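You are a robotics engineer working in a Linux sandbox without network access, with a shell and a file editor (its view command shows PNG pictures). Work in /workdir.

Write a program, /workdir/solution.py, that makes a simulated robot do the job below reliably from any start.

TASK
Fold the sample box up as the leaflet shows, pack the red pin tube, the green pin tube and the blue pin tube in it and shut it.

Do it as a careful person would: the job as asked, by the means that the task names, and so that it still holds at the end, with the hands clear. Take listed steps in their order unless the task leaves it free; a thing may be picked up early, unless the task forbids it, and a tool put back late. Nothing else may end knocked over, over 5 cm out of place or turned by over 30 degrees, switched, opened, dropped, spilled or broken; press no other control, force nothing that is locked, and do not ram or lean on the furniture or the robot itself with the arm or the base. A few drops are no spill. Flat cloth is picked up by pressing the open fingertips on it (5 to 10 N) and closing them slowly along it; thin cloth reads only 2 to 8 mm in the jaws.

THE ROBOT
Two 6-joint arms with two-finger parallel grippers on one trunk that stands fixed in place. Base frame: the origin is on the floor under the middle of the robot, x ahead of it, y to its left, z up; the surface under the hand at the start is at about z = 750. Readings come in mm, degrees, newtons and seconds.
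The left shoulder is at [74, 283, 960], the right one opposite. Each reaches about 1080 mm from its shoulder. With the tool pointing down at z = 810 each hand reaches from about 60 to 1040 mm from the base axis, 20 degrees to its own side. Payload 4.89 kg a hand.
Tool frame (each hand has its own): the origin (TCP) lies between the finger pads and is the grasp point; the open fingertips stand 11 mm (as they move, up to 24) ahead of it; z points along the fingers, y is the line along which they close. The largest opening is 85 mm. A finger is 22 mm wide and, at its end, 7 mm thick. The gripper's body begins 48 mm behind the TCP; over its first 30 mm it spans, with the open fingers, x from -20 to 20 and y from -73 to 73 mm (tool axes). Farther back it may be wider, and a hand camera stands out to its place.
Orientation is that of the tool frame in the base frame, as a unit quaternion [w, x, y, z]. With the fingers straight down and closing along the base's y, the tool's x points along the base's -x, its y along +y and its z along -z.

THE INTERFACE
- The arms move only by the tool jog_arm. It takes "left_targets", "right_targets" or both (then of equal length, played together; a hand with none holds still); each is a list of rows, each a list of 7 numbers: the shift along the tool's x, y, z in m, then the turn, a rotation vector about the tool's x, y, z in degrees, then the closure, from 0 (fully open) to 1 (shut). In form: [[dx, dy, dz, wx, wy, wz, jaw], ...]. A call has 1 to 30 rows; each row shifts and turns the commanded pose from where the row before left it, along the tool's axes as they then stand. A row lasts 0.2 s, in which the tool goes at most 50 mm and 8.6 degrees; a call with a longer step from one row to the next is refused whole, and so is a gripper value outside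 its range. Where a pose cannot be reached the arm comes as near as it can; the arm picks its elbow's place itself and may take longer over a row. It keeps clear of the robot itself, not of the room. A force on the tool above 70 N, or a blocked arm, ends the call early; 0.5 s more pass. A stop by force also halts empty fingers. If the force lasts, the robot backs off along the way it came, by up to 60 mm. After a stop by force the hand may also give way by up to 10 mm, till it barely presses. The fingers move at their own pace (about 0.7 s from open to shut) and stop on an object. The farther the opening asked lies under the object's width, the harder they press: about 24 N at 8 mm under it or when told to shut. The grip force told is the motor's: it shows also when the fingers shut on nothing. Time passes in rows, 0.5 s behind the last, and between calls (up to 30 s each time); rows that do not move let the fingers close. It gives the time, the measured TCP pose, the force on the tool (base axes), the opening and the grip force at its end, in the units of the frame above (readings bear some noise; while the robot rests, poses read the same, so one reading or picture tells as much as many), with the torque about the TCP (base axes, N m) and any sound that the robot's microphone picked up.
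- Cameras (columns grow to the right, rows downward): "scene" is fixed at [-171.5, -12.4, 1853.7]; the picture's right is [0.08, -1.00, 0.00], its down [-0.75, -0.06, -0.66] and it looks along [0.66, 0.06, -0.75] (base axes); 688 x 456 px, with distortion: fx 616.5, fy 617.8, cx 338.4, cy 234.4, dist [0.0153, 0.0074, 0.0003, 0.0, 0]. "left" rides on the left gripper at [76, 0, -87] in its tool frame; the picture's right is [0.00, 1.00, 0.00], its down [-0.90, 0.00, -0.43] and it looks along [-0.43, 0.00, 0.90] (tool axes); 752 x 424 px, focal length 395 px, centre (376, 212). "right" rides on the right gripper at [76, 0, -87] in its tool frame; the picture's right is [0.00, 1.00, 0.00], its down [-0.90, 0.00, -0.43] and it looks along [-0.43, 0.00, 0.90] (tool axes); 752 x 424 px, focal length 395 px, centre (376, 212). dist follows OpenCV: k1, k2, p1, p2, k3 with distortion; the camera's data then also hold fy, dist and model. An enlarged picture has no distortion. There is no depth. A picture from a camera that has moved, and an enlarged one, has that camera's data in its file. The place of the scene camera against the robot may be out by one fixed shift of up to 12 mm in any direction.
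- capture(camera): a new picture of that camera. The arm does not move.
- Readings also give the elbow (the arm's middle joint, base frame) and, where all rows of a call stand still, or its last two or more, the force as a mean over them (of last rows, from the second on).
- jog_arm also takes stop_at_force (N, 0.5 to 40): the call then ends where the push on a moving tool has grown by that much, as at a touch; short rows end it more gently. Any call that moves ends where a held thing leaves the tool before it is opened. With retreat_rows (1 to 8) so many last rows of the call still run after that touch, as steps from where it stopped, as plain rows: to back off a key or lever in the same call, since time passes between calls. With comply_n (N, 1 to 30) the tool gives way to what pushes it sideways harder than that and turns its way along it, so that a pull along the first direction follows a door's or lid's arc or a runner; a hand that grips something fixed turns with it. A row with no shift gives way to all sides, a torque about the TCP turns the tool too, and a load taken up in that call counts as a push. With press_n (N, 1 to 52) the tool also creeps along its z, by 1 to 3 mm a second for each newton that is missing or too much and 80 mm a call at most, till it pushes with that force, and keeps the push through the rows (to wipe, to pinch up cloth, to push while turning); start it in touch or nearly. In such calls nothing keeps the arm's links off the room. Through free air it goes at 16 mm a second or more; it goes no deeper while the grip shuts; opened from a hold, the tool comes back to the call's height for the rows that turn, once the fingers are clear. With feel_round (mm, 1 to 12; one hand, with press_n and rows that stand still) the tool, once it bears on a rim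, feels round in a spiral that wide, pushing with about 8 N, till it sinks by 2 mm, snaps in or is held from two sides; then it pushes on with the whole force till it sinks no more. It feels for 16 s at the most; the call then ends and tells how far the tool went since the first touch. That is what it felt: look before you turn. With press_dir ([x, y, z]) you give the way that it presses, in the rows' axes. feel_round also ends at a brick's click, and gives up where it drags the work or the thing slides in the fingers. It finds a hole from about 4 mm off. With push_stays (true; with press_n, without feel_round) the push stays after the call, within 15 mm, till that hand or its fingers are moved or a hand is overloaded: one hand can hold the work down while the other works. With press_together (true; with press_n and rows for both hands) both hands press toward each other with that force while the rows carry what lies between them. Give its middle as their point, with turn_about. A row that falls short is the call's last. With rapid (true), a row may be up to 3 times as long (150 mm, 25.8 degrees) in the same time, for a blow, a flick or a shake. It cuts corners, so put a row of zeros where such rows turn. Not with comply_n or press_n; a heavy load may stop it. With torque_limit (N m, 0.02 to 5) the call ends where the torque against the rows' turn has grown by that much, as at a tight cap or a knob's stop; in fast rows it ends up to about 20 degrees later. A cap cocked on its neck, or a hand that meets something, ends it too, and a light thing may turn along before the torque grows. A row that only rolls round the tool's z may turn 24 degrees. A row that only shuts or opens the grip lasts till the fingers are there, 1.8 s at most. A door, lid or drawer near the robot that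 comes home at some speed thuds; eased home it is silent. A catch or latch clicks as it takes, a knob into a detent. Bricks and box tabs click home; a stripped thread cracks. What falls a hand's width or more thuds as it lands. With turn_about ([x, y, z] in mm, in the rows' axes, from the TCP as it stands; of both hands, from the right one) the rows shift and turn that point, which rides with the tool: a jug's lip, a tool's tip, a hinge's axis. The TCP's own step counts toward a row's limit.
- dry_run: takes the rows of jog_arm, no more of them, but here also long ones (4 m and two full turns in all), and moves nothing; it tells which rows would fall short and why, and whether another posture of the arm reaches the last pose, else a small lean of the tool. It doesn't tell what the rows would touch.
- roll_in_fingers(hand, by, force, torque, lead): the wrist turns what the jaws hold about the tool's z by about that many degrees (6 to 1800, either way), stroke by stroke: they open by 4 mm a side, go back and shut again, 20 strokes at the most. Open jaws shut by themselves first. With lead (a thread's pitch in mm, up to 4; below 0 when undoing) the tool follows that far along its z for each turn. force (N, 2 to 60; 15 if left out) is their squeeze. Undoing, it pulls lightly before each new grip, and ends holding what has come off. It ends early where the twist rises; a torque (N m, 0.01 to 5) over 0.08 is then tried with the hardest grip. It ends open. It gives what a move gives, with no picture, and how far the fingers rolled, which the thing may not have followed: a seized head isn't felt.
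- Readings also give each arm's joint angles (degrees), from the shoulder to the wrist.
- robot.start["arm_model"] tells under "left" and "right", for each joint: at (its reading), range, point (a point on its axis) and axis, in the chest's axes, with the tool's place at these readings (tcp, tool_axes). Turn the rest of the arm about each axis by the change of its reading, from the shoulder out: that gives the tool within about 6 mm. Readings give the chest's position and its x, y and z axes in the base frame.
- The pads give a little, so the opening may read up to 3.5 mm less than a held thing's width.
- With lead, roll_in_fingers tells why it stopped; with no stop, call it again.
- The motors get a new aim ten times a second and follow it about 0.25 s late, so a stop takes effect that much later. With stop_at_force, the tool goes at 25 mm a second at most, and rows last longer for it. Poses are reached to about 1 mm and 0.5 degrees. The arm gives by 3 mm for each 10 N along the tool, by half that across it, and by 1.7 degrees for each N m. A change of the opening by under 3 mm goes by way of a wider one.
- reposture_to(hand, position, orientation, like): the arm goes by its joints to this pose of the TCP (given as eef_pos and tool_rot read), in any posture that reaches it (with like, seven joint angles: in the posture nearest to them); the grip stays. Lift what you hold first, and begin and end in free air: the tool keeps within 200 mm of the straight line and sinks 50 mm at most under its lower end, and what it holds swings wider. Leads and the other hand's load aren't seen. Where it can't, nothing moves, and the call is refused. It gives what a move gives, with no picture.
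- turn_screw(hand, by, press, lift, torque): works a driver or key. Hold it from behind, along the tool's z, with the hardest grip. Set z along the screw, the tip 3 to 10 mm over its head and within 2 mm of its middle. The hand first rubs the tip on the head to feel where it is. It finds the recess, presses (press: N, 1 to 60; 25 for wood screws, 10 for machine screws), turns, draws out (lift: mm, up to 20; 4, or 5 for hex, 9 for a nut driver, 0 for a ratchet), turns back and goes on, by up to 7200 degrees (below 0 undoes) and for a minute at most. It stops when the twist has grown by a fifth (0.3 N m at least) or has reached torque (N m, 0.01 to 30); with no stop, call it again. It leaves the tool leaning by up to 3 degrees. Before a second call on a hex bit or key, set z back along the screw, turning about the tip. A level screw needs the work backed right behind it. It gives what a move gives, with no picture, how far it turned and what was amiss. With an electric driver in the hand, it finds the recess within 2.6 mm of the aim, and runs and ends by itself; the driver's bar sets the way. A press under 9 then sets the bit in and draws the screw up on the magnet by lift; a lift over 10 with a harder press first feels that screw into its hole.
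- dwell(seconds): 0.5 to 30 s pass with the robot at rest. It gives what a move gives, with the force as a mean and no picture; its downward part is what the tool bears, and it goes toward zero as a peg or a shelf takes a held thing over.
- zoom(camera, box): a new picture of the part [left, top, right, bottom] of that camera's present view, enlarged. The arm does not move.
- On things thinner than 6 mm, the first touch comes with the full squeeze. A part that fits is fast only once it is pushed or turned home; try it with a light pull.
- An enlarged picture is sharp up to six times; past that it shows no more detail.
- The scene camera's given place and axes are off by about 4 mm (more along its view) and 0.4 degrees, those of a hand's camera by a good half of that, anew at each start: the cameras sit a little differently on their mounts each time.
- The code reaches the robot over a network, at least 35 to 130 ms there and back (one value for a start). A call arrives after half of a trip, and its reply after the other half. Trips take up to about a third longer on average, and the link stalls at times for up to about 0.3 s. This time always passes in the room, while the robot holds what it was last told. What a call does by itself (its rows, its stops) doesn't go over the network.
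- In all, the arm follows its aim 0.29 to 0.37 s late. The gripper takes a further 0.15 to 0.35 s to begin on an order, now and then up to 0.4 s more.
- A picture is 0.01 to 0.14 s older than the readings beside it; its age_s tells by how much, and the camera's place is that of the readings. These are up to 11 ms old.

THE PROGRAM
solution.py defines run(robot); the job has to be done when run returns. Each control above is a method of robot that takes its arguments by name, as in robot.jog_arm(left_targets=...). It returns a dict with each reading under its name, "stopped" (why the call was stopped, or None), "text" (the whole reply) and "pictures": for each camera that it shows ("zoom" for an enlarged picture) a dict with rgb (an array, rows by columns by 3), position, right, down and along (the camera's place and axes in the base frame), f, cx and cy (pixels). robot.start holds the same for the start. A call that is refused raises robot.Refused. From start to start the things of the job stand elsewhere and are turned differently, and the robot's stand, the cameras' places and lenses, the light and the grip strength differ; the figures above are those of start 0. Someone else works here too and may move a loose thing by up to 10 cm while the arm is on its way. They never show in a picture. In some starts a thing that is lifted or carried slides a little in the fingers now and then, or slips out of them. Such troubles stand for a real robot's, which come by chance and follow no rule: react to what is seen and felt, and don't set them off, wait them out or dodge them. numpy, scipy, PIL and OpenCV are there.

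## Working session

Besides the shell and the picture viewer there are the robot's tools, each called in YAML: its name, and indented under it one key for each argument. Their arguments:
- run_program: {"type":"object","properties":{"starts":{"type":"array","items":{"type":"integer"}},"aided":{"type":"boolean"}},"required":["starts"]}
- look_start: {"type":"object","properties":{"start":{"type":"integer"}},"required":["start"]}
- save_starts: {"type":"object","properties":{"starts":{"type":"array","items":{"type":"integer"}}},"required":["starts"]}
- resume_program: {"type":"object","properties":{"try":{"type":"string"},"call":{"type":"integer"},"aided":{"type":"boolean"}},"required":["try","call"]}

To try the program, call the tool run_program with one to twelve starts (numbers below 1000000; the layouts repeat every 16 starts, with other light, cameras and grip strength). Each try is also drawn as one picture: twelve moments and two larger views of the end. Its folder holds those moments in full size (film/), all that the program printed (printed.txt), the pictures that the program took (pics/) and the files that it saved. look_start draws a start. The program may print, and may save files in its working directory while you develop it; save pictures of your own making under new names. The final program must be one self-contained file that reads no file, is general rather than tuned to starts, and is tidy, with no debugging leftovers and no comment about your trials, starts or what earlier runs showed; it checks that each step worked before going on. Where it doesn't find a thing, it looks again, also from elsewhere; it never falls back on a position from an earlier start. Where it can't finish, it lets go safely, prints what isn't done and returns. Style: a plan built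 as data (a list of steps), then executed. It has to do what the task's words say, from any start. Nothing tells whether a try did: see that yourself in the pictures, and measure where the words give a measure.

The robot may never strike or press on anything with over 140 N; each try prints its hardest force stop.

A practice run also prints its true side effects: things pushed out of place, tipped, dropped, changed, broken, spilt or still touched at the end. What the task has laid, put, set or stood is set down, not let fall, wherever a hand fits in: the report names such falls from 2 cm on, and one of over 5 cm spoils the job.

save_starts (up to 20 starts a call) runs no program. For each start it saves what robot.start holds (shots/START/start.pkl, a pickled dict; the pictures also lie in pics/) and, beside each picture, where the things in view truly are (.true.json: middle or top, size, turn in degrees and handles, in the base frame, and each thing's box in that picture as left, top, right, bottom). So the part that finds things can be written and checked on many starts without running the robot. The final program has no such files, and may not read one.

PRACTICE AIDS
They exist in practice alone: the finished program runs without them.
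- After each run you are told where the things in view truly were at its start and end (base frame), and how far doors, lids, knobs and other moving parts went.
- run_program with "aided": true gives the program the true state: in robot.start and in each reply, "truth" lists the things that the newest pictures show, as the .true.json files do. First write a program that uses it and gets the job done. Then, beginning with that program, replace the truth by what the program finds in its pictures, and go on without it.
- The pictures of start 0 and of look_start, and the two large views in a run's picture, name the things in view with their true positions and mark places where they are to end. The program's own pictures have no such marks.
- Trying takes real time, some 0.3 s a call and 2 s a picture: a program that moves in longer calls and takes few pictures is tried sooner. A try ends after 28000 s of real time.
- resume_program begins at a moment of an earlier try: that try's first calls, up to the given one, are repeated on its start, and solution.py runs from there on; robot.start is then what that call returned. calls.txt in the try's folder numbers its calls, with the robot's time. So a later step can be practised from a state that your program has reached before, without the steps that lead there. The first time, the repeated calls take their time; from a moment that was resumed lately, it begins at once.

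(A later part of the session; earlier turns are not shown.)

```bash
cd /workdir/src; wc -l *; cat p4.py
```

```text
  297 p1.py
  120 p2.py
  307 p3.py
  204 p4.py
  813 p5.py
   42 t_collect.py
   88 t_dev.py
 1871 total
# ---------------------------------------------------------------- strokes
# Fold paths are drawn in a hinge frame's (x, z) plane. A lean tips the wrist outward, along +x.

# One hand pins the card at one of the spots, aiming press mm too deep. The other, in one of the rolls, follows
# the legs (paths), waits for dwell seconds and takes the way back. After that the creases should stand as in folds.
Stroke = namedtuple("Stroke", "legs back spots press folds dwell rolls", defaults=(0, ROLLS))

DOWN = axes_of(-UP, X_AXIS)
FRONT, BACK = PANELS["front wall"].hinge, PANELS["back wall"].hinge
OFF_CENTRE = FRONT @ planar(0, 25)  # leaves room for a second hand on the front wall
RIDGE = -HALF_WIDTH + WALL_TOP / 2
BASE_SPOTS = [(x * half, y, CARD) for y, half in ((15, 45), (35, 45), (46, 25)) for x in (0, -1, 1)]
STRADDLE = 76.0


def on_card(*legs):
    """A point on the outer face of a chain of panels, each given as (length, fold)."""
    point, angle = np.array([0, CARD / 2]), 0
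    for length, fold in legs:
        angle += fold
        point = point + length * heading(angle)
    return point + CARD / 2 * heading(angle - 90)


def standing(point, axes):
    """A shut hand with its tip over the point and its lowest corner at the point's height."""
    return with_point_at(point - UP * (TIP_CORNERS @ axes[2]).min(), axes, TIP)


def nudge(point, lean):
    """A shut hand with the leading corner of its tip at the point."""
    axes = axes_of(leaning(0, lean), X_AXIS)
    return with_point_at((point[0], 0, point[1]), axes, TIP - FINGER_HALF_WIDTH * X_AXIS), 0.0


def astride(point, lean, gap, out=0.0):
    """An open hand, closing across the crease, with the leading finger's tip at the point."""
    axes = axes_of(leaning(0, lean), Y_AXIS)
    return with_point_at((point[0], 0, point[1]), axes, (0, -gap / 2 - out, tip_length(gap))), gap


def panel_length(name):
    return seen_from(PANELS[name].hinge, RIMS[name][0])[:, 0].max()


def pin_spots(name):
    """Spots on the parent panel that are in line with a push on this panel."""
    distances = {"side": (136, 120), "wing": (122, 105), "flap": (72,)}[name.split()[-1]]
    return carried(PANELS[name].hinge, [(-distance, 0, CARD) for distance in distances])


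def prise(length, attempt, onward=()):
    """Legs that press on a flat panel's edge and take it up by friction, in two bites, and push on from there."""
    radius, legs = length - 7.5 - min(attempt, 2), []
    for angles in ((3, 6, 9, 12, 16, 20, 25, 30, 36, 42), (3, 7, 12, 18, 24, 30, 36, 42, 48, 54)):
        push = [(length + 7, 8)] + [(length + 7, 0)] * 3 + [(x, 0) for x in (length + 2, length - 3, radius, radius)]
        lift = [on_card((radius, angle)) for angle in (0, 0, *angles, angles[-1])]
        legs += [push, lift + [(length + 7, lift[-1][1])]]
    legs[-1][-1:-1] = onward
    return [[nudge(point, -1) for point in leg] for leg in legs]


def sweep(length, first, top, lean=10):
    """Carries a panel's raised edge round on the finger's face."""
    shaft, points = heading(90 - lean), []
    for angle in (*np.arange(first, top, 9), top):
        point = on_card((length, angle)) - 6.5 * shaft if angle < 90 - lean else on_card((length - 6.5, angle))
        lowest = 2 * FINGER_HALF_WIDTH * shaft[0] + 2
        points.append(np.array([point[0] - np.interp(angle, (40, 80), (3, 1)), max(point[1], lowest)]))
    return [nudge(p, lean) for p in [*(points[0] + [(11, 8), (11, 6), (11, 3), (9, 0), (3, 0)]), *points]]


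def crease(name, now, top, dwell, rest, attempt):
    """Overfolds a panel to top, so that it springs back to rest."""
    length, hinge = panel_length(name), PANELS[name].hinge
    legs = prise(length, attempt) * int(now < 22) + [sweep(length, np.clip(now - 20, 15, 50), top)]
    back = sweep(length, rest - 30, top)[-2::-1]
    return Stroke([placed(leg, hinge) for leg in legs], placed(back, hinge), pin_spots(name), 16, {name: rest}, dwell)


def swing_ear(name, top):
    """Leads an ear of a standing side round into the tray."""
    sx, sy = np.sign(PANELS[name].hinge[:2, 3])

    def directions(angle):
        cos, sin = heading(angle)
        return np.array([-sx * sin, sy * cos, 0]), np.array([sx * cos, sy * sin, 0])

    def behind_ear(angle):
        along, out = directions(angle)
        axes = axes_of(-0.14 * out - UP, directions(top)[1])
        root = np.array([HALF_LENGTH * sx, PANELS[name].hinge[1, 3], np.interp(angle, (0, 60), (8, 12))])
        return standing(root + 36 * along + (CARD / 2 + (TIP_CORNERS @ axes.T @ -out).max()) * out, axes), 0.0

    spots = [(-40 * sx, y, CARD) for y in (0, 25, -25)] + [(0, -25 * sy, CARD)]
    return Stroke([[behind_ear(angle) for angle in (*np.arange(-45, top, 10), top, top, top)]],
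                  [behind_ear(angle) for angle in np.linspace(top - 15, 60, 7)], spots, 6, {name: 84}, 1)


def straighten(name, inward):
    """Pushes a side upright again once its ears are in."""
    path = placed([nudge((x, 22), -1) for x in (25, 12, -inward, -inward)], PANELS[name].hinge)
    return Stroke([path], path[::-1], pin_spots(name), 10, {name: 85}, 5)


def crease_inner_wall(wall, bend, attempt):
    """Folds up the inner wall while the front wall stays down."""
    level = [(x, 23) for x in (12, 7, 2, -2, -2, -2)]  # a level push keeps the wall top flat
    flat, hinge = 2 * wall + bend < 22, PANELS["inner wall"].hinge
    legs = prise(INNER_WALL, attempt, level) * int(flat) + [sweep(INNER_WALL, 15, 104 if flat else 104 + 8 * attempt)]
    return Stroke([placed(leg, hinge) for leg in legs], placed(sweep(INNER_WALL, 25, 100)[-2::-1], hinge), BASE_SPOTS,
                  17, {"front wall": 3, "wall top": 5, "inner wall": 40}, 2)


def spanning(lead, rear):
    """An open hand with a fingertip at each of two points."""
    return astride(lead, -bearing(rear - lead), np.linalg.norm(rear - lead))


def backing(rear, gap, lean):
    """An open hand with the rear finger's tip at the point."""
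    return spanning(rear + gap * heading(180 - lean), rear)


def scoop(points):
    """The rear finger of a wide open hand follows the points, leaning as far as the table lets it."""
    return [backing(point, 68, np.interp(point[1], (10, 22), (42, 60))) for point in points]


def raise_front_wall():
    """Wedges a finger in under the creased inner wall and stands the front wall up on it."""
    arc = [on_card((WALL, angle)) for angle in range(12, 91, 6)]
    path, back = scoop([(86, 5), (60, 5), (44, 5), *arc]), scoop([*arc[:2:-2], (60, arc[3][1])])
    spots = [(x, y, CARD) for x in (0, -25, -45) for y in (-10, 5)]  # pinned farther back, the tray would tip up
    return Stroke([placed(path, OFF_CENTRE)], placed(back, OFF_CENTRE), spots, 16,
                  {"front wall": 44, "wall top": 5, "inner wall": 40}, 4, ROLLS[:1])


def roll_front_wall(wall, bend):
    """The rear finger stands the creased wall up and backs it while the other rolls the inner wall down."""
    if bend < 68:  # the leading finger lifts the wall by its inner wall
        arc = [np.array([75, 37])] + [on_card(leg) for leg in np.linspace((52, 45), (60, 102), 12)]
        path = [astride(lead, np.interp(lead[1], (37, 58), (33, 60)), 40) for lead in arc]
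    else:  # the inner wall is hooked over already, and the leading finger passes above it
        arc = [on_card((26, angle)) for angle in np.linspace(max(wall - 8, 25), 87, 10)]
        path = scoop([(62, arc[0][1]), *arc]) + [backing(arc[-1], gap, 60) for gap in (68, 62, 56, 50, 45, 40, 40)]
    leads = [(-18, 60), (-21, 56), (-23, 52), (-24, 48), *np.linspace((-24, 44), (-20, 11), 12)]
    path += [spanning(np.array(lead), np.array([1.5, np.interp(lead[1], (11, 60), (11, 27))])) for lead in leads]
    rear = np.array([1.5, 11])
    path += [backing(rear, gap, 0) for gap in (21, 21, 21, 18, 15, 12)] + [astride((-WALL_TOP / 2, 12), 0, 0)] * 9
    back = [backing(rear + (0, 3), gap, 0) for gap in (12, 12, 20, 30, 40, 50, 50, 50)]
    return Stroke([placed(path, OFF_CENTRE)], placed(back, OFF_CENTRE), BASE_SPOTS, 16,
                  {"front wall": 90, "wall top": 90, "inner wall": 90}, rolls=ROLLS[:1])


def on_lid(wall, lid, distance):
    return on_card((WALL, wall), (distance, lid))


def on_flap(wall, lid, flap, distance):
    return on_card((WALL, wall), (LID, lid), (distance, flap))


def raise_lid():
    """Gets under the creased flap and stands the back wall up by it."""
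    folds = [(wall, np.interp(wall, (0, 12, 60), (0, 13, 30))) for wall in (2, *range(6, 91, 6))] + [(90, 36), (90, 42)]
    points = [(170, 10), (150, 10), (144, 10)] + [on_flap(*fold, 62, 8) - 2 * heading(sum(fold)) for fold in folds]
    path = placed([nudge(p, 22) for p in points], BACK)
    return Stroke([path], path[:-12:-1], [(0, RIDGE, RIM)], 12, {"back wall": 46, "lid": 19}, 1)


def tip_lid(wall, lid, distance):
    """The leading finger of a wide open hand against the raised lid."""
    lean, normal = 32, heading(wall + lid - 90)
    bulk = max((out * heading(-lean) - back * heading(90 - lean)) @ normal for out, back in FINGER_PROFILE)
    return astride(on_lid(wall, lid, distance) + bulk * normal, lean, STRADDLE)


def straddle_lid(ajar, behind=-1.0):
    """One finger backs the back wall while the other holds the lid so many degrees from shut."""
    rear = np.array([behind, 30])
    front = min((on_lid(89, 91 - ajar, distance) for distance in np.arange(50, 80, 0.1)),
                key=lambda point: abs(np.linalg.norm(point - rear) - STRADDLE))
    return astride(front, -bearing(rear - front), STRADDLE)


def bring_lid_over():
    stages = ((40, 15, 85), (50, 22, 85), (62, 28, 85), (75, 32, 75), (85, 34, 70), (90, 36, 70))
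    return Stroke([placed([tip_lid(*stage) for stage in stages], BACK)], [], [(0, RIDGE, RIM)], 10,
                  {"back wall": 90, "lid": 42})


def bend_flap(ajar, flap, shift=(0, 0)):
    """A shut hand, coming from the front, against the flap of the lid that is held ajar."""
    x, z = on_flap(89, 91 - ajar, flap, FLAP - 6) + shift
    return placed([nudge((-x, z), 15)], ROLLS[1])[0]


def leaning_poses(spots, tilts):
    for spot, azimuth, tilt, sign in itertools.product(spots, range(0, 360, 20), tilts, (1, -1)):
        z = leaning(azimuth, tilt)
        yield standing(np.array(spot, float), axes_of(z, sign * cross(z, UP))), tilt
```

```bash
cd /workdir/src; sed -n 1,420p p5.py
```

```text
# ---------------------------------------------------------------- the job

SURVEYS = ({"left": (640, 260, 1220), "right": (340, -130, 1230)},
           {"left": (380, 150, 1250), "right": (560, -330, 1230)},
           {"left": (620, 450, 1230), "right": (640, -60, 1200)})
WORKSPACE_MIDDLE, WORKSPACE_RADIUS = (700, 50), 350
# Points of the box that one of the named hands has to reach, and the greatest yaw that suits the wrists.
Needs = namedtuple("Needs", "points yaw")
TRAY_REACH = Needs(((["right"], 40, 30), (["left"], 150, -80), (["left"], 150, 90)), -15)
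LID_REACH = Needs(((["right"], 60, 150), (["left"], 0, 320), (["left", "right"], 190, 155)), 10)
FINGER_ROOM = np.array([(0, -168, 0), (163, 0, 0), (-163, 0, 0)])
TUBE_LINE = np.linspace((-TUBE_LENGTH / 2, 0, 0), (TUBE_LENGTH / 2, 0, 0), 17)
TUBE_GRIP = with_point_at(UP * 7, DOWN, TIP)
CARRY = RIM + 6
EARS = [name for name in PANELS if name.endswith("ear")]
BACK_EARS = [name for name in EARS if "back" in name]
# A tube is lowered at the first y, let go at the second, where the fingers have room to open, and pushed to the third.
LANES = {"red": (-6, -6, -20), "green": (27, 27, 1), "blue": (34, 38, 23)}
WORK_DEPTH = 420.0
LEAFLET_SKEW = 7.0  # how far the leaflet's foot may be out of line with the table's edges
LEAST_SPARE = 5.0

Cast = namedtuple("Cast", "score worker roll hold")


def distance_between(a, b):
    return np.linalg.norm(a[:3, 3] - b[:3, 3])


def displacement(a, b):
    """How far the corners of a box have moved."""
    corners = RIMS["base"][0]
    return np.linalg.norm(carried(a.frame, corners) - carried(b.frame, corners), axis=1).max()


def tube_spheres(tube):
    return np.insert(carried(lifted(tube, TUBE_WIDTH / 2), TUBE_LINE), 3, 0.65 * TUBE_WIDTH, axis=1)


class Bench:
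    """What is known of the scene, and how to move and look about in it."""

    def __init__(self, robot):
        self.robot, self.arms = robot, Arms(robot)
        self.mounts = {hand: np.zeros(6) for hand in SIGN}
        self.box, self.leaflet, self.tubes = FLAT.at((*WORKSPACE_MIDDLE, 0)), None, {}
        self.packed = {}  # the tubes that lie in the box, in its frame
        self.table = None  # points, in the leaflet's frame, at which the table is known to be
        self.surveyed = False
        self.touched = {}  # creases that were worked on since the last look, with their folds before
        self.engaged = set()

    # moving

    def spare(self, hand, path):
        """The least spare to the arm's limits and to the leaflet along a path, and the spheres it sweeps."""
        postures = [posture(hand, m, gap) for m, gap in path]
        spheres = np.vstack([p.spheres for p in postures])
        if abs(np.diff([p.roll for p in postures])).max(initial=0) > 120:
            return -np.inf, spheres
        room = self.leaflet.clearance(spheres) if self.leaflet else np.inf
        return min(room, *(p.margin for p in postures)), spheres

    def freedom(self, hand, path):
        spare, spheres = self.spare(hand, path)
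        return min(spare, clearance(spheres, self.arms.spheres(OTHER[hand])))

    def best_roll(self, hand, path):
        return max(ROLLS, key=lambda roll: self.freedom(hand, placed(path, np.eye(4), roll)))

    def safe_height(self):
        return max(TABLE + RIM, self.box.points()[:, 2].max()) + 55

    def route(self, hand, goal, gap, height):
        """The first roomy way up, across and down, else the least tight one, and the room that it leaves."""
        start, options = self.arms.aim[hand], []
        ends = self.freedom(hand, [(start, self.arms.gap[hand])]), self.freedom(hand, [(goal, gap)])
        for via, rise in itertools.product(([], [ASIDE[hand]]), (0, 90, 180, 270)):
            first, last = (lifted(m, max(0, height + rise - m[2, 3])) for m in (start, goal))
            corners = [first] + via + [last, goal]
            way = [m for a, b in zip(corners, corners[1:]) for m in glide(hand, a, b)]
            path = [(m, self.arms.gap[hand]) for m in glide(hand, start, first)] + [(m, gap) for m in [first] + way]
            room = self.freedom(hand, path)
            if room > min(-10, ends[0] - 5) and not self.arms.would_meet(hand, path):
                options.append((path, room))
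                if room > min(30, *ends) - 5:
                    break
        return max(options, key=lambda option: option[1], default=(None, -np.inf))

    def go(self, hand, goal, gap, height=None, carrying=False):
        """Travels through free air. An idle hand that is in the way steps aside first."""
        if np.allclose(self.arms.aim[hand], goal, atol=0.02, rtol=0.004) and gap == self.arms.gap[hand]:
            return
        height = height or self.safe_height()
        self.engaged.add(hand)
        path, room = self.route(hand, goal, gap, height)
        if room < 15 and OTHER[hand] not in self.engaged:
            with suppress(Trouble):
                self.step_aside(OTHER[hand])
            path, room = self.route(hand, goal, gap, height)
        self.engaged.discard(hand)
        if not path:
            raise Trouble(f"no free way for the {hand} hand")
        if not self.arms.move({hand: path + path[-1:] * 2}, 25 if carrying else 48, carrying=carrying):
            raise Trouble(f"the {hand} hand was stopped on its way: {self.arms.reading['stopped']}")
        self.arms.settle(hand)

    def step_aside(self, hand):
        self.go(hand, ASIDE[hand], OPEN)

    def land(self, hand, goal, gap, hover=40):
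        """Travels to above the goal and feels its way down."""
        self.go(hand, lifted(goal, hover), gap)
        if distance_between(self.arms.aim[hand], lifted(goal, hover)) > 10:
            raise Trouble(f"the {hand} hand fell short")
        self.engaged.add(hand)
        if not self.arms.move({hand: [(goal, gap)]}, 5, stop_at_force=8):
            raise Trouble(f"the {hand} hand met something on its way down")

    def follow(self, paths, step=8, turn=8):
        if not self.arms.move(paths, step, turn):
            raise Trouble(f"a stroke was stopped: {self.arms.reading['stopped']}")

    def press(self, hand, touch, depth):
        self.land(hand, lifted(touch, 8), 0)
        self.follow({hand: [(lifted(touch, -depth), 0)] * 2}, 5)
        if abs(self.arms.force(hand)[2]) < 0.5 * depth:
            raise Trouble(f"the {hand} hand found nothing to press on")

    def release(self, hand, height=35):
        self.arms.shift(hand, UP * height, 12)
        self.engaged.discard(hand)

    # looking

    def picture(self, hand, masked=()):
        spheres = np.vstack([*map(self.arms.spheres, SIGN), *masked])
        return Picture(hand, self.robot.capture(camera=hand)["pictures"][hand], self.mounts, spheres)

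    def vantage(self, hand, obstacles, swing=0):
        """A pose from which the hand's camera sees the box past the other arm."""
        target, card = (self.box.middle + self.box.frame[:3, 3]) / 2, self.box.points()[::20]
        options = []
        for turn, (out, up) in itertools.product(range(-100, 101, 20), ((230, 400), (330, 330))):
            offset = np.array([*(out * heading(180 - 56 * SIGN[hand] + turn)), up])
            m, eye = viewpoint(target, offset, 180), target + offset
            spare, spheres = self.spare(hand, [(m, OPEN)])
            rays = (card - eye) / np.linalg.norm(card - eye, axis=1, keepdims=True)
            past = np.linalg.norm(np.cross(rays[:, None], obstacles[:, :3] - eye), axis=2) > obstacles[:, 3] + 8
            room = min(spare, clearance(spheres, obstacles) - 15, 20)
            options.append((5 * room + 150 * past.all(1).mean() - 0.3 * abs(turn - swing) - 0.2 * out, m))
        return max(options, key=lambda option: option[0])[1]

    def expect(self, folds):
        """Notes how creases should stand after a move; the next look finds out how they do."""
        self.touched = {**{name: self.box.angles[name] for name in folds}, **self.touched}
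        self.box = self.box.folded(folds)

    def locate(self, pictures):
        """Updates the box's place and folds. Returns whether its outline fits the pictures."""
        guesses = [self.box] + [self.box.folded(self.touched)] * bool(self.touched)
        for radius in (0, 150):
            boxes = [refine_box(pictures, search_box(pictures, box, radius) if radius else box)[0] for box in guesses]
            shut = fit_lid(pictures, boxes[0]) if self.box.angles["lid"] > 60 else None
            box = shut or likeliest(pictures, [fit_folds(pictures, box, self.touched) for box in boxes])
            for _ in range(3):
                before, (box, share) = box, refine_box(pictures, shut or fit_folds(pictures, box, self.touched))
                if displacement(before, box) < 3:
                    break
            if share >= 0.6:
                self.box, self.touched = box, {}
                return True
        return False

    def spot_tubes(self, pictures):
        for colour in COLOURS:
            sightings = [sighting for sighting in (find_tube(p, colour) for p in pictures) if sighting]
            if sightings and min(cost for _, cost in sightings) < 5.5:
                self.tubes[colour] = min(sightings, key=lambda sighting: sighting[1])[0]

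    def look(self):
        """Looks at the box with both hands, from elsewhere too if it is not recognised."""
        for attempt, swing in enumerate((0, 40, -40)):
            views = {"left": self.vantage("left", posture("right", ASIDE["right"]).spheres, swing)}
            views["right"] = self.vantage("right", posture("left", views["left"], OPEN).spheres, swing)
            for hand in sorted(SIGN, key=lambda hand: -self.freedom(hand, [(views[hand], OPEN)])):
                self.go(hand, views[hand], OPEN)
            for hand in SIGN:
                self.go(hand, views[hand], OPEN)
            contents = [tube_spheres(self.box.frame @ tube) for tube in self.packed.values()]
            pictures = [self.picture(hand, contents) for hand in SIGN]
            if self.locate(pictures):
                return pictures
            if attempt:
                pictures = self.overview(attempt - 1)
                self.box = likeliest(pictures, [self.box, self.scan(pictures)])
        raise Trouble("the box is not recognised")

    def scan(self, pictures):
        """The likeliest place of the box in the whole workspace."""
        return refine_box(pictures, search_box(pictures, self.box.at((*WORKSPACE_MIDDLE, 0)), WORKSPACE_RADIUS))[0]

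    def overview(self, attempt):
        for hand, position in SURVEYS[attempt % len(SURVEYS)].items():
            self.go(hand, pose(position, axes_of(-UP, -X_AXIS)), OPEN)
        return [self.picture(hand) for hand in SIGN]

    def survey(self, attempt):
        """Finds the blank, the leaflet and the tubes, and calibrates the cameras on the blank."""
        pictures = self.overview(attempt)
        self.box = self.scan(pictures)
        for hand, way in itertools.product(SIGN, (-1, 1)):
            toward = bearing(SHOULDER[hand] - self.box.middle)
            views = [viewpoint(self.box.middle, (*(back * heading(toward) + 90 * heading(behind)), 380), behind)
                     for behind in toward + way * np.arange(75, 0, -15) for back in (70, 140, 210)]
            self.step_aside(OTHER[hand])
            self.go(hand, max(views, key=lambda m: min(self.freedom(hand, [(m, OPEN)]), 15)), OPEN)
            pictures.append(self.picture(hand))
        self.box = refine_box(pictures, self.box, calibrate=True)[0]
        pictures += self.look()
        self.box = refine_box(pictures, self.box, calibrate=True)[0]
        self.leaflet = find_leaflet(pictures, self.box)
        self.spot_tubes(pictures)
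        if self.leaflet:
            foot = [(x * self.leaflet.half, -self.leaflet.DEPTH / 2, 0) for x in (-1, 1)]
            self.table = np.vstack([foot, seen_from(self.leaflet.frame, self.things())])[:, :2]
            self.surveyed = len(self.tubes) == len(COLOURS)

    def things(self):
        return np.vstack([self.box.points()] + [carried(tube, TUBE_LINE) for tube in self.tubes.values()])

    def feel_table(self, attempt):
        """Touches the table to learn how far it reaches toward the robot and to the right."""
        things, right = cKDTree(seen_from(self.leaflet.frame, self.things())), self.table[:, 0].min()
        stretches = [((right + 70, WORK_DEPTH, 0), (-40, WORK_DEPTH, 0), -Y_AXIS),
                     ((40, WORK_DEPTH, 0), (180, WORK_DEPTH, 0), -Y_AXIS),
                     ((right - 70, 180, 0), (right - 70, 300, 0), X_AXIS)]
        for first, last, inward in stretches:
            for retreat in (0, 30, 60, 90):
                spots = np.linspace(first, last, 12) + retreat * inward
                spot = spots[things.query(spots)[0].clip(0, 45).argmax()]
                sure = (spot + FINGER_HALF_WIDTH * inward)[:2]
                if self.on_table(sure) or things.query(spot)[0] < 30:
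                    break
                if self.touches(carried(self.leaflet.frame, spot)):
                    self.table = np.vstack([self.table, sure])
                    break

    def touches(self, point):
        touch = standing(point, axes_of(-UP, -X_AXIS))
        hand = max(SIGN, key=lambda side: posture(side, touch).margin)
        self.land(hand, lifted(touch, 8), 0)
        stopped = not self.arms.move({hand: [(lifted(touch, -10), 0)] * 2}, 3, stop_at_force=5)
        self.release(hand)
        return stopped

    def on_table(self, points, margin=0):
        """Whether points in the leaflet's frame are surely that far inside the table's edges."""
        normals = heading(np.add.outer((0, 90, 180, 270), np.linspace(-LEAFLET_SKEW, LEAFLET_SKEW, 5)).ravel())
        return (points @ normals <= (self.table @ normals).max(0) - margin).all(-1)


class Job(Bench):
    """The actions of the plan and their checks."""

    def __init__(self, robot):
        super().__init__(robot)
        self.sides = ("left side", "right side")
        self.carrying = False

    def angle(self, *names):
        return sum(self.box.angles[name] for name in names)

    # two-handed strokes

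    def cast(self, stroke):
        """Chooses the working hand, its roll and the pinning hand's pose that leave the most room."""
        frame, height = self.box.frame, self.safe_height()
        card = np.vstack([self.box.raised_points(), self.box.folded(stroke.folds).raised_points()])
        holds = [(frame @ m, tilt) for m, tilt in leaning_poses(stroke.spots, (15, 27, 40))]
        holds = [(m, tilt) for m, tilt in holds if hand_distance(lifted(m, 10 * (m[2, 3] > TABLE + RIM)), card) > 7.5]
        path = placed(some(sum(stroke.legs[:-1], [])[:4:3] + stroke.legs[-1], 14) + stroke.back[-1:], frame)
        above = [(lifted(m, max(0, height - m[2, 3])), gap) for m, gap in (path[0], path[-1])]
        best = Cast(-np.inf, None, None, None)
        for worker in SIGN:
            pins = [(m, tilt, *self.spare(OTHER[worker], [(m, 0), (lifted(m, 70), 0)])) for m, tilt in holds]
            for roll in stroke.rolls:
                spare, swept = self.spare(worker, placed(above[:1] + path + above[1:], np.eye(4), roll))
                for hold, tilt, hold_spare, spheres in pins:
                    if min(spare, hold_spare) > LEAST_SPARE:
                        room = clearance(spheres[:len(spheres) // 2], swept)
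                        score = min(room, 40) + min(room, 5) + 0.3 * min(spare, hold_spare, 30) - 0.3 * tilt
                        if room > -8 and score > best.score:
                            best = Cast(score, worker, roll, hold)
        return best

    def pin(self, stroke):
        """Pins the box, makes sure of its place, and brings the other hand to the start of the stroke."""
        _, worker, roll, hold = self.cast(stroke)
        if worker is None:
            raise Trouble("the fold is out of reach")
        view = self.vantage(worker, posture(OTHER[worker], hold).spheres)
        self.go(worker, view, OPEN)
        self.press(OTHER[worker], hold, stroke.press)
        self.go(worker, view, OPEN)
        seen = self.confirm(self.picture(worker))
        if displacement(seen, self.box) > 2:
            self.box = seen
        start, gap = placed(stroke.legs[0], self.box.frame, roll)[0]
        self.land(worker, lifted(start, 4), gap, 25)
        return worker, roll

    def confirm(self, picture, play=10, share=0.47):
        """The box as one picture shows it. That share of its outline must be found near to where it was."""
        box = refine_box([picture], self.box)[0]
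        span = round(6 * picture.focal / distance_between(picture.camera, box.frame))
        _, matched, _, in_view = match_outline(picture, box, span)
        if len(matched) <= share * in_view or displacement(box, self.box) > play:
            raise Trouble("the box is not where it was")
        return box

    def draw(self, stroke, worker, roll):
        """Follows the legs of a stroke. The box goes along as far as the pinning hand gives way."""
        self.expect(stroke.folds)
        for leg in stroke.legs:
            before = carried(self.arms.measured(OTHER[worker]), TIP)
            self.follow({worker: placed(leg, self.box.frame, roll)})
            give = carried(self.arms.measured(OTHER[worker]), TIP) - before
            self.box = self.box.at(self.box.place + give * (1, 1, 0))

    def perform(self, stroke):
        worker, roll = self.pin(stroke)
        self.draw(stroke, worker, roll)
        if stroke.dwell:
            self.arms.wait(stroke.dwell)
        if stroke.back:
            self.follow({worker: placed(stroke.back, self.box.frame, roll)}, 15)
        self.go(worker, self.vantage(worker, self.arms.spheres(OTHER[worker])), OPEN)
        self.release(OTHER[worker])

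    def side_stroke(self, name, attempt=0):
        return crease(name, self.angle(name), 148 + 8 * attempt * (self.angle(name) > 50), 15, 83, attempt)

    def fold_side(self, index, attempt):
        if index == attempt == 0:
            self.sides = sorted(self.sides, key=lambda name: -self.cast(self.side_stroke(name)).score)
        self.clear_away(carried(self.box.frame @ PANELS[self.sides[index]].hinge, [(45, 0, 0), (67, 0, 0)]))
        self.perform(self.side_stroke(self.sides[index], attempt))

    def fold_ear(self, name, attempt):
        self.perform(swing_ear(name, min(175, (155 if "front" in name else 170) + 10 * attempt)))

    def straighten_side(self, name, attempt):
        self.perform(straighten(name, 2 + attempt))

    def front_wall(self):
        return self.angle("front wall"), self.angle("wall top", "inner wall")

    def fold_inner_wall(self, attempt):
        self.perform(crease_inner_wall(*self.front_wall(), attempt))

    def stand_front_wall(self, attempt):
        self.perform(raise_front_wall())

    def lock_front_wall(self, attempt):
        """Rolls the wall over and pinches it; the tabs click home as the other hand presses on its ridge."""
        stroke = roll_front_wall(*self.front_wall())
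        worker, roll = self.pin(stroke)
        holder = OTHER[worker]
        if attempt == 0:
            self.arms.clicks = 0
        self.draw(stroke, worker, roll)
        self.arms.wait(1)
        if self.arms.opening(worker) < 5 * CARD:
            self.release(holder)
            self.press(holder, self.ridge_pose(holder), 22)
            for gap in (8, 0, 8):
                if self.arms.clicks < 2:
                    self.arms.grip(worker, gap)
                    self.arms.wait(1)
            self.arms.grip(worker, 12)
            self.arms.wait(3)
            self.release(holder, 40)
            self.step_aside(holder)
        self.follow({worker: placed(stroke.back, self.box.frame, roll)})
        self.release(worker, 70)
        self.release(holder)

    def is_locked(self):
        return self.arms.clicks > 0 and sum(self.front_wall()) > 250

    def ridge_pose(self, hand):
        """Where a hand presses on an end of the rolled wall, leaning away from the other one."""
        def merit(m):
            crosswise = abs(m[:3, 2] @ self.box.frame[:3, 1])
            return min(self.freedom(hand, [(m, 0), (lifted(m, 50), 0)]), 20) - 30 * crosswise

        return max((self.box.frame @ m for m, _ in leaning_poses([(-76, RIDGE, RIM + 5)], (32,))), key=merit)

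    # moving the box

    def reach(self, box, needs):
        return min(max(posture(hand, box.frame @ pose((x, y, 24), DOWN)).reach for hand in hands)
                   for hands, x, y in needs.points)

    def work_yaw(self, needs):
        """The lid points to the left along the leaflet's foot, as far as the wrists allow."""
        return min(bearing(self.leaflet.frame[:2, 0]) - 90, needs.yaw)

    def stations(self, needs):
        """Places for the box in front of the leaflet, the handiest first."""
        (right, _), (left, front) = self.table.min(0), self.table.max(0)
        yaw = self.work_yaw(needs)
        grid = itertools.product(np.arange(right + 110, left - 110, 15), np.arange(180, max(front - 85, 181), 20))
        boxes = [(self.box.at((*carried(self.leaflet.frame, (u, v, 0))[:2], yaw)), u, v) for u, v in grid]
        boxes.sort(key=lambda item: 0.1 * (abs(item[2] - 245) - item[1]) - min(self.reach(item[0], needs), 50))
        return [box for box, _, _ in boxes]

    def at_station(self, needs):
        _, distance, _ = seen_from(self.leaflet.frame, self.box.frame[:3, 3])
```

```bash
cd /workdir/src; sed -n 420,813p p5.py
```

```text
        _, distance, _ = seen_from(self.leaflet.frame, self.box.frame[:3, 3])
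        skew = wrap(self.box.place[2] - self.work_yaw(needs))
        return abs(skew) < 10 and distance > 172 and self.reach(self.box, needs) > 10

    def journey(self, goal, turn):
        """Places of the box on its way to the goal, kept off the leaflet while it turns."""
        boxes = []
        for share in np.linspace(0, 1, 6 + int(abs(turn) / 6)):
            middle = self.box.middle + (goal.middle - self.box.middle) * min(1, 2 * share)
            box = self.box.centred(middle, self.box.place[2] + turn * share)
            lack = min(20, 100 * share) - seen_from(self.leaflet.frame, box.points())[:, 1].min()
            boxes.append(box.centred(middle + self.leaflet.frame[:3, 1] * max(0, lack) * (share > 0), box.place[2]))
        return boxes

    def haul(self, goal, grips):
        """The hand, grip and journey with the most spare that take the box to the goal by one of its walls."""
        turn, options = wrap(goal.place[2] - self.box.place[2]), []
        for turn in [turn] + [turn - 360 * np.sign(turn)] * int(abs(turn) > 110):
            boxes = self.journey(goal, turn)
            for hand, grip, roll in itertools.product(SIGN, grips, ROLLS):
                path = [(box.frame @ grip @ roll, 35) for box in boxes]
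                spare = self.spare(hand, placed(path[:1], pose(UP * 60)) + path)[0]
                options.append((min(spare, 30) - 0.01 * abs(turn), hand, grip @ roll, boxes))
        return max(options, key=lambda option: option[0], default=(-np.inf, None, None, None))

    def drag(self, hand, grip, boxes, gap, lift):
        self.step_aside(OTHER[hand])
        self.land(hand, boxes[0].frame @ grip, gap + 22)
        self.arms.grip(hand, gap)
        self.box = boxes[-1]
        self.follow({hand: [(lifted(box.frame @ grip, lift), gap) for box in boxes] + [(self.box.frame @ grip, gap)]},
                    15, 6)
        self.arms.grip(hand, gap + 18)
        self.release(hand, 50)

    def bring(self, needs, attempt):
        """Lays aside the tubes that are in the way or, if there are none, drags the box to a station by a wall."""
        if self.is_locked():
            gap, lift, grips = 7, 0, [with_point_at((0, RIDGE, 27), DOWN, TIP)]
        else:
            astride_side = with_point_at((1, 0, 14), axes_of(-UP, Y_AXIS), TIP)
            gap, lift, grips = 0, 2, [PANELS[name].hinge @ astride_side for name in self.sides if self.angle(name) > 65]
        for goal in self.stations(needs)[:60]:
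            spare, hand, grip, boxes = self.haul(goal, grips)
            if spare < LEAST_SPARE:
                continue
            zone = np.vstack([box.points() for box in boxes] + [carried(goal.frame, FINGER_ROOM)])
            if self.parking(zone) is not None:
                if not self.clear_away(zone):
                    self.drag(hand, grip, boxes, gap, lift)
                return
        raise Trouble("there is no room to work on the box")

    # tubes

    def parking(self, zone):
        """New places for the tubes that lie in a zone, or None if the table has no room for them."""
        zone, moves = cKDTree(zone[:, :2]), {}
        places = {colour: tube for colour, tube in self.tubes.items() if colour not in self.packed}
        in_the_way = [colour for colour, tube in places.items()
                      if zone.query(carried(tube, TUBE_LINE)[:, :2])[0].min() < 28]
        if not in_the_way:
            return moves
        grid = itertools.product(*(np.arange(a, b, 12) for a, b in zip(self.table.min(0), self.table.max(0))), (0, 90))
        spots = [self.leaflet.frame @ spot for spot in itertools.starmap(planar, grid)
                 if self.on_table(carried(spot, TUBE_LINE[1:-1])[:, :2], 12).all()]
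        lines = np.array([carried(spot, TUBE_LINE) for spot in spots])
        rooms = zone.query(lines[..., :2], distance_upper_bound=200)[0].min(1).clip(0, 120)
        off_card = cKDTree(self.box.points()).query(lines, distance_upper_bound=20)[0].min(1) > 20
        for colour in in_the_way:
            others = cKDTree(np.vstack([carried(m, TUBE_LINE) for c, m in places.items() if c != colour] + [UP]))
            free = np.flatnonzero((rooms > 38) & off_card & (others.query(lines)[0].min(1) > 43))
            free = sorted(free, key=lambda i: 0.3 * distance_between(spots[i], places[colour]) - rooms[i])
            spot = next((spots[i] for i in free if self.leaflet.clearance(tube_spheres(spots[i])) > 32
                         and self.carrier(places[colour], spots[i])[0] > 15), None)
            if spot is None:
                return None
            places[colour] = moves[colour] = spot
        return moves

    def clear_away(self, zone):
        """Moves the tubes out of a zone. Returns whether there were any."""
        moves = self.parking(zone)
        if moves is None:
            raise Trouble("there is no room to lay the tubes aside")
        for colour, spot in moves.items():
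            self.carry(colour, spot, spot, 36)
        return bool(moves)

    def carrier(self, tube, place):
        """The spare, hand and grip with which a tube is best taken to a place."""
        options = []
        for hand, roll in itertools.product(SIGN, ROLLS):
            ends = [self.spare(hand, [(lifted(m @ TUBE_GRIP @ roll, z), 40) for z in (0, 90)])[0]
                    for m in (tube, place, place @ ROLLS[1])]
            twist = abs(posture(hand, tube @ TUBE_GRIP @ roll).roll)
            options.append((min(ends[0], max(ends[1:]), 40) - 0.01 * twist, hand, TUBE_GRIP @ roll))
        return max(options, key=lambda option: option[0] - 3 * SIGN[option[1]])

    def inspect(self, hand, colour):
        """Looks at a tube from close above, following it if it is not where it was."""
        for attempt in range(6):
            if colour not in self.tubes:
                self.spot_tubes(self.overview(attempt))
                continue
            tube = self.tubes.pop(colour)
            hovers = [lifted(tube @ TUBE_GRIP @ roll @ pose(X_AXIS * 25), 90) for roll in ROLLS]
            self.step_aside(OTHER[hand])
            self.go(hand, min(hovers, key=lambda m: abs(posture(hand, m).roll)), OPEN)
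            picture = self.picture(hand)
            sighting = find_tube(picture, colour)
            if sighting and cKDTree(self.box.points()).query(sighting[0][:3, 3])[0] < 8:
                sighting = find_tube(picture, colour, TABLE + CARD)
            if sighting:
                self.tubes[colour] = sighting[0]
                if distance_between(sighting[0], tube) < 15:
                    return picture
        raise Trouble(f"the {colour} tube is not found")

    def pick(self, colour, place):
        hand = self.carrier(self.tubes[colour], place)[1] if colour in self.tubes else "right"
        self.inspect(hand, colour)
        tube = self.tubes[colour]
        spare, hand, grip = self.carrier(tube, place)
        if spare < 0:
            raise Trouble(f"the {colour} tube is out of reach")
        self.step_aside(OTHER[hand])
        self.land(hand, tube @ grip, 36 if tube[2, 3] == TABLE else 24, 30)
        self.arms.grip(hand, 0)
        self.carrying = True
        self.follow({hand: [(lifted(tube @ grip, TABLE + CARRY - tube[2, 3]), 0)] * 2}, 10)
        if not self.holds_tube(hand):
            raise Trouble(f"the {colour} tube is not in the hand")
        return hand, grip

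    def holds_tube(self, hand):
        return self.carrying and self.arms.gap[hand] == 0 and abs(self.arms.opening(hand) - TUBE_WIDTH) < 5

    def hover(self, hand, grip, place):
        """Takes a held tube to above a place. Returns which way round it will lie there."""
        def merit(roll):
            m = place @ roll @ grip
            twist = posture(hand, m).roll - posture(hand, self.arms.aim[hand]).roll
            return min(self.spare(hand, [(m, 24)])[0], 15) - 0.01 * abs(twist)

        roll = max(ROLLS, key=merit)
        above = lifted(place @ roll @ grip, TABLE + CARRY - place[2, 3])
        self.go(hand, above, 0, above[2, 3], carrying=True)
        if not self.holds_tube(hand):
            raise Trouble("a tube slipped out of the hand")
        return roll

    def lower(self, hand, goal):
        self.follow({hand: [(lifted(goal, (self.arms.aim[hand] - goal)[2, 3]), 0)]})
        self.arms.move({hand: [(lifted(goal, -0.5), 0)]}, 5, stop_at_force=8)
        if self.arms.measured(hand)[2, 3] > goal[2, 3] + 12:
            raise Trouble("a tube met something on its way down")

    def carry(self, colour, landing, place, gap):
        """Lowers a tube at the landing and slides it to its place, or else takes it back. Returns a picture of it."""
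        hand, grip = self.pick(colour, place)
        try:
            roll = self.hover(hand, grip, landing)
            if place[2, 3] > TABLE:
                self.confirm(self.picture(hand), 8, 0.62)
            self.lower(hand, landing @ roll @ grip)
        except Trouble:
            if self.holds_tube(hand):
                self.hover(hand, grip, self.tubes[colour])
            raise
        self.tubes[colour] = place @ roll
        self.follow({hand: [(self.tubes[colour] @ grip, 0)] * 2}, 4)
        self.arms.grip(hand, gap)
        self.carrying = False
        self.release(hand, 50)
        return self.inspect(hand, colour)

    def lane(self, y):
        return self.box.frame @ planar(0, y, z=CARD)

    def note_packed(self, colour, picture):
        into_box = np.linalg.inv(self.confirm(picture, 15).frame)
        sightings = {other: find_tube(picture, other, TABLE + CARD) for other in (*self.packed, colour)}
        self.packed.update({other: into_box @ sighting[0] for other, sighting in sightings.items() if sighting})

    def pack(self, colour, attempt):
        if colour in self.packed:
            self.tubes[colour] = self.box.frame @ self.packed.pop(colour)
        self.note_packed(colour, self.carry(colour, *map(self.lane, LANES[colour][:2]), 28))

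    def shove(self, stance, gap, first, last, dwell=0.5):
        """Pushes toward the front wall, from the first y to the last. The stance is relative to what is pushed."""
        start, end = (self.lane(y) @ stance for y in (first, last))
        _, hand, grip = self.carrier(start, end)
        self.step_aside(OTHER[hand])
        self.land(hand, start @ grip, gap)
        self.follow({hand: [(end @ grip, gap)]}, 4)
        self.arms.wait(dwell)
        self.follow({hand: [(start @ grip, gap)]}, 4)
        self.release(hand, 50)

    def revisit(self, colour):
        """Finds out anew where a tube lies in the box."""
        tube = self.tubes[colour] = self.box.frame @ self.packed[colour]
        self.note_packed(colour, self.inspect(self.carrier(tube, tube)[1], colour))

    def close_up(self, colour, attempt):
        """The edges of two spread fingers keep the tube square to the box."""
        if attempt:
            self.revisit(colour)
        first, last = self.rearmost(colour) + 7, LANES[colour][2] - attempt
        self.shove(planar(0, TUBE_WIDTH / 2 + FINGER_HALF_WIDTH, 90), 52, first, last)
        self.revisit(colour)

    def tuck_ear(self, name, attempt):
        """The back of a finger takes a back ear out of the way of the back wall."""
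        stance = planar(60 * np.sign(PANELS[name].hinge[0, 3]), FINGER_PROFILE[-1][0], z=4)
        self.expect({name: 94})
        self.shove(stance, 0, 72, 43 - 2 * attempt, 5 + 5 * attempt)

    def is_packed(self, colour):
        """The tube lies on the base, clear of where the wings will come."""
        if colour not in self.packed:
            return False
        x, y, _ = abs(carried(self.packed[colour], TUBE_LINE)).max(0)
        return x < TUBE_LENGTH / 2 + 4 and y < HALF_WIDTH - CARD

    def rearmost(self, colour):
        return carried(self.packed[colour], TUBE_LINE)[:, 1].max()

    def is_in_lane(self, colour):
        return self.rearmost(colour) < LANES[colour][2] + 8

    # the lid

    def fold_on_lid(self, name, top, dwell, rest, attempt):
        """Folds a wing or the flap, farther and longer if it has sprung back too far before."""
        more = attempt * (self.angle(name) > rest / 2)
        self.perform(crease(name, self.angle(name), min(180, top + 10 * more), dwell + 3 * more, rest, attempt))

    def lift_lid(self, attempt):
        """An ear that reaches over the back wall holds it down, so the ears are pushed in before another attempt."""
        if attempt and self.angle("back wall") < 12:
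            for name in BACK_EARS:
                self.tuck_ear(name, attempt)
        self.perform(raise_lid())

    def is_raised(self):
        """The back wall has given way, and a hand can get behind the lid."""
        return self.angle("back wall") >= 18 and self.angle("back wall", "lid") >= 55

    def take_lid(self):
        """Gets an open hand behind the lid, with the back wall upright. Returns that hand and its roll."""
        stroke = bring_lid_over()
        if self.angle("back wall", "lid") < 135:
            hand, roll = self.pin(stroke)
            self.follow({hand: placed(stroke.legs[0], self.box.frame, roll)}, 15)
            self.release(OTHER[hand], 25)
            self.arms.shift(OTHER[hand], -80 * self.box.frame[:3, 1], 25)
        else:
            hand, (end, gap) = "left", placed(stroke.legs[0], self.box.frame)[-1]
            self.step_aside(OTHER[hand])
            roll = self.best_roll(hand, [(end, gap)])
            self.land(hand, end @ roll, gap)
        return hand, roll

    def shut_lid(self, attempt):
        """One hand holds the lid ajar, the other bends the flap in behind the front wall, and both go down."""
        rear, roll = self.take_lid()
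        front, hinge = OTHER[rear], self.box.frame @ BACK

        def lid(*path):
            return placed(path, hinge, roll)

        def flap(*stages):
            return placed(itertools.starmap(bend_flap, stages), hinge, front_roll)

        self.follow({rear: lid(tip_lid(90, 46, 70), tip_lid(90, 56, 70), straddle_lid(28, 3), straddle_lid(22))})
        self.expect({"back wall": 90, "lid": 68})
        front_roll = self.best_roll(front, placed([bend_flap(17, 110)], hinge))
        self.land(front, *flap((24, 20, (-6, 8)))[0], 20)
        self.follow({front: flap((24, 20), (24, 40), (24, 55), (23, 70), (22, 85), (22, 100), (22, 116), (22, 116))}, 5)
        self.expect({"back wall": 88, "lid": 92, "flap": 88})
        self.follow({rear: lid(*map(straddle_lid, (21, 18, 14, 10, 3))),
                     front: flap((20, 115), (17, 112), (17, 112), (17, 112), (17, 112, (-5, 0)))}, 2, 2)
        self.follow({front: flap((17, 112, (-30, 3)))}, 5)
        self.follow({rear: lid(straddle_lid(-3))}, 3, 2)
        self.arms.wait(10 + 5 * attempt)
        self.follow({rear: [(self.arms.aim[rear] @ pose(UP * -back), OPEN) for back in (15, 30)]}, 3)
        self.engaged.clear()
        self.step_aside(rear)

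    def is_shut(self):
        """The lid can only stay level with its wings and flap inside."""
        return self.angle("back wall") > 78 and self.angle("back wall", "lid") > 176

    # letting go

    def let_go(self):
        """Sets down what a hand holds and takes both hands clear of the work."""
        for hand in SIGN:
            aim = self.arms.aim[hand]
            if self.holds_tube(hand):
                self.arms.move({hand: [(lifted(aim, TABLE + (TUBE_GRIP - aim)[2, 3]), 0)]}, 5, stop_at_force=8)
                self.arms.grip(hand, TUBE_WIDTH + 8)
            elif self.arms.opening(hand) > self.arms.gap[hand] + 1:
                self.arms.grip(hand, max(50, self.arms.opening(hand)))
        for hand in sorted(SIGN, key=lambda hand: -self.arms.aim[hand][2, 3]):
            if self.arms.aim[hand][2, 3] < self.safe_height():
                self.release(hand, 50)
        self.carrying = False
        self.engaged.clear()
        for hand in (*SIGN, *SIGN):
            with suppress(Trouble):
                self.step_aside(hand)


# ---------------------------------------------------------------- the plan

# The action is given the number of its attempt. It is repeated, with a fresh look each time, until done() holds.
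# The setup is another step, which has to hold before each attempt.
Step = namedtuple("Step", "name action done setup tries", defaults=(None, 4))


def build_plan(job):
    def folded(name, least):
        return lambda: job.angle(name) >= least

    def station(part, needs):
        return Step(f"bring the {part} within reach of both hands", partial(job.bring, needs),
                    partial(job.at_station, needs), tries=6)

    def side(index, which, setup):
        return Step(f"fold up the {which} side", partial(job.fold_side, index),
                    lambda: job.angle(job.sides[index]) >= 76, setup)

    def packing(colour):
        return [Step(f"pack the {colour} pin tube", partial(job.pack, colour), partial(job.is_packed, colour), tray, 6),
                Step(f"push the {colour} pin tube to the front", partial(job.close_up, colour),
                     partial(job.is_in_lane, colour))]

    tray, lid = station("tray", TRAY_REACH), station("lid", LID_REACH)
    return [
        Step("find the blank, the leaflet and the tubes", job.survey, lambda: job.surveyed),
        Step("feel how far the table reaches", job.feel_table, lambda: bool(job.stations(TRAY_REACH))),
        side(0, "first", None),
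        side(1, "second", tray),
        *(Step(f"fold in the {name}", partial(job.fold_ear, name), folded(name, 65), tray) for name in EARS),
        *(Step(f"straighten the {name}", partial(job.straighten_side, name), folded(name, 76), tray)
          for name in job.sides),
        Step("fold up the inner wall", job.fold_inner_wall, lambda: sum(job.front_wall()) >= 36, tray),
        Step("stand the front wall up", job.stand_front_wall, folded("front wall", 20), tray),
        Step("roll the front wall over the ears and lock its tabs", job.lock_front_wall, job.is_locked, tray, 6),
        *(step for colour in COLOURS for step in packing(colour)),
        *(Step(f"push in the {name}", partial(job.tuck_ear, name), folded(name, 88)) for name in BACK_EARS),
        *(Step(f"fold up the {name}", partial(job.fold_on_lid, name, 180, 1, 95), folded(name, 88), lid, 5)
          for name in ("left wing", "right wing")),
        Step("fold up the flap", partial(job.fold_on_lid, "flap", 118, 0, 57), folded("flap", 47), lid, 5),
        Step("raise the back wall and the lid", job.lift_lid, job.is_raised, lid),
        Step("shut the lid with its wings and flap inside", job.shut_lid, job.is_shut)]


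def guarded(job, step, action):
    """Runs an action. Returns whether it ended without trouble; if not, the hands have let go."""
    try:
        action()
    except (Trouble, job.robot.Refused) as trouble:
        print(f"{step.name}: {trouble}")
        job.let_go()
        return False
    return True


def carry_out(job, step):
    for attempt in range(step.tries):
        if step.setup and not (step.setup.done() or carry_out(job, step.setup)):
            return False
        guarded(job, step, partial(step.action, attempt))
        seen = guarded(job, step, job.look) or guarded(job, step, job.look)
        if seen and step.done():
            return True
        if job.surveyed and not seen:
            return False
    return False


def run(robot):
    job = Job(robot)
    plan = build_plan(job)
    while plan and carry_out(job, plan[0]):
        print("done:", plan.pop(0).name)
    for step in plan:
        print("not done:", step.name)
    job.let_go()
```

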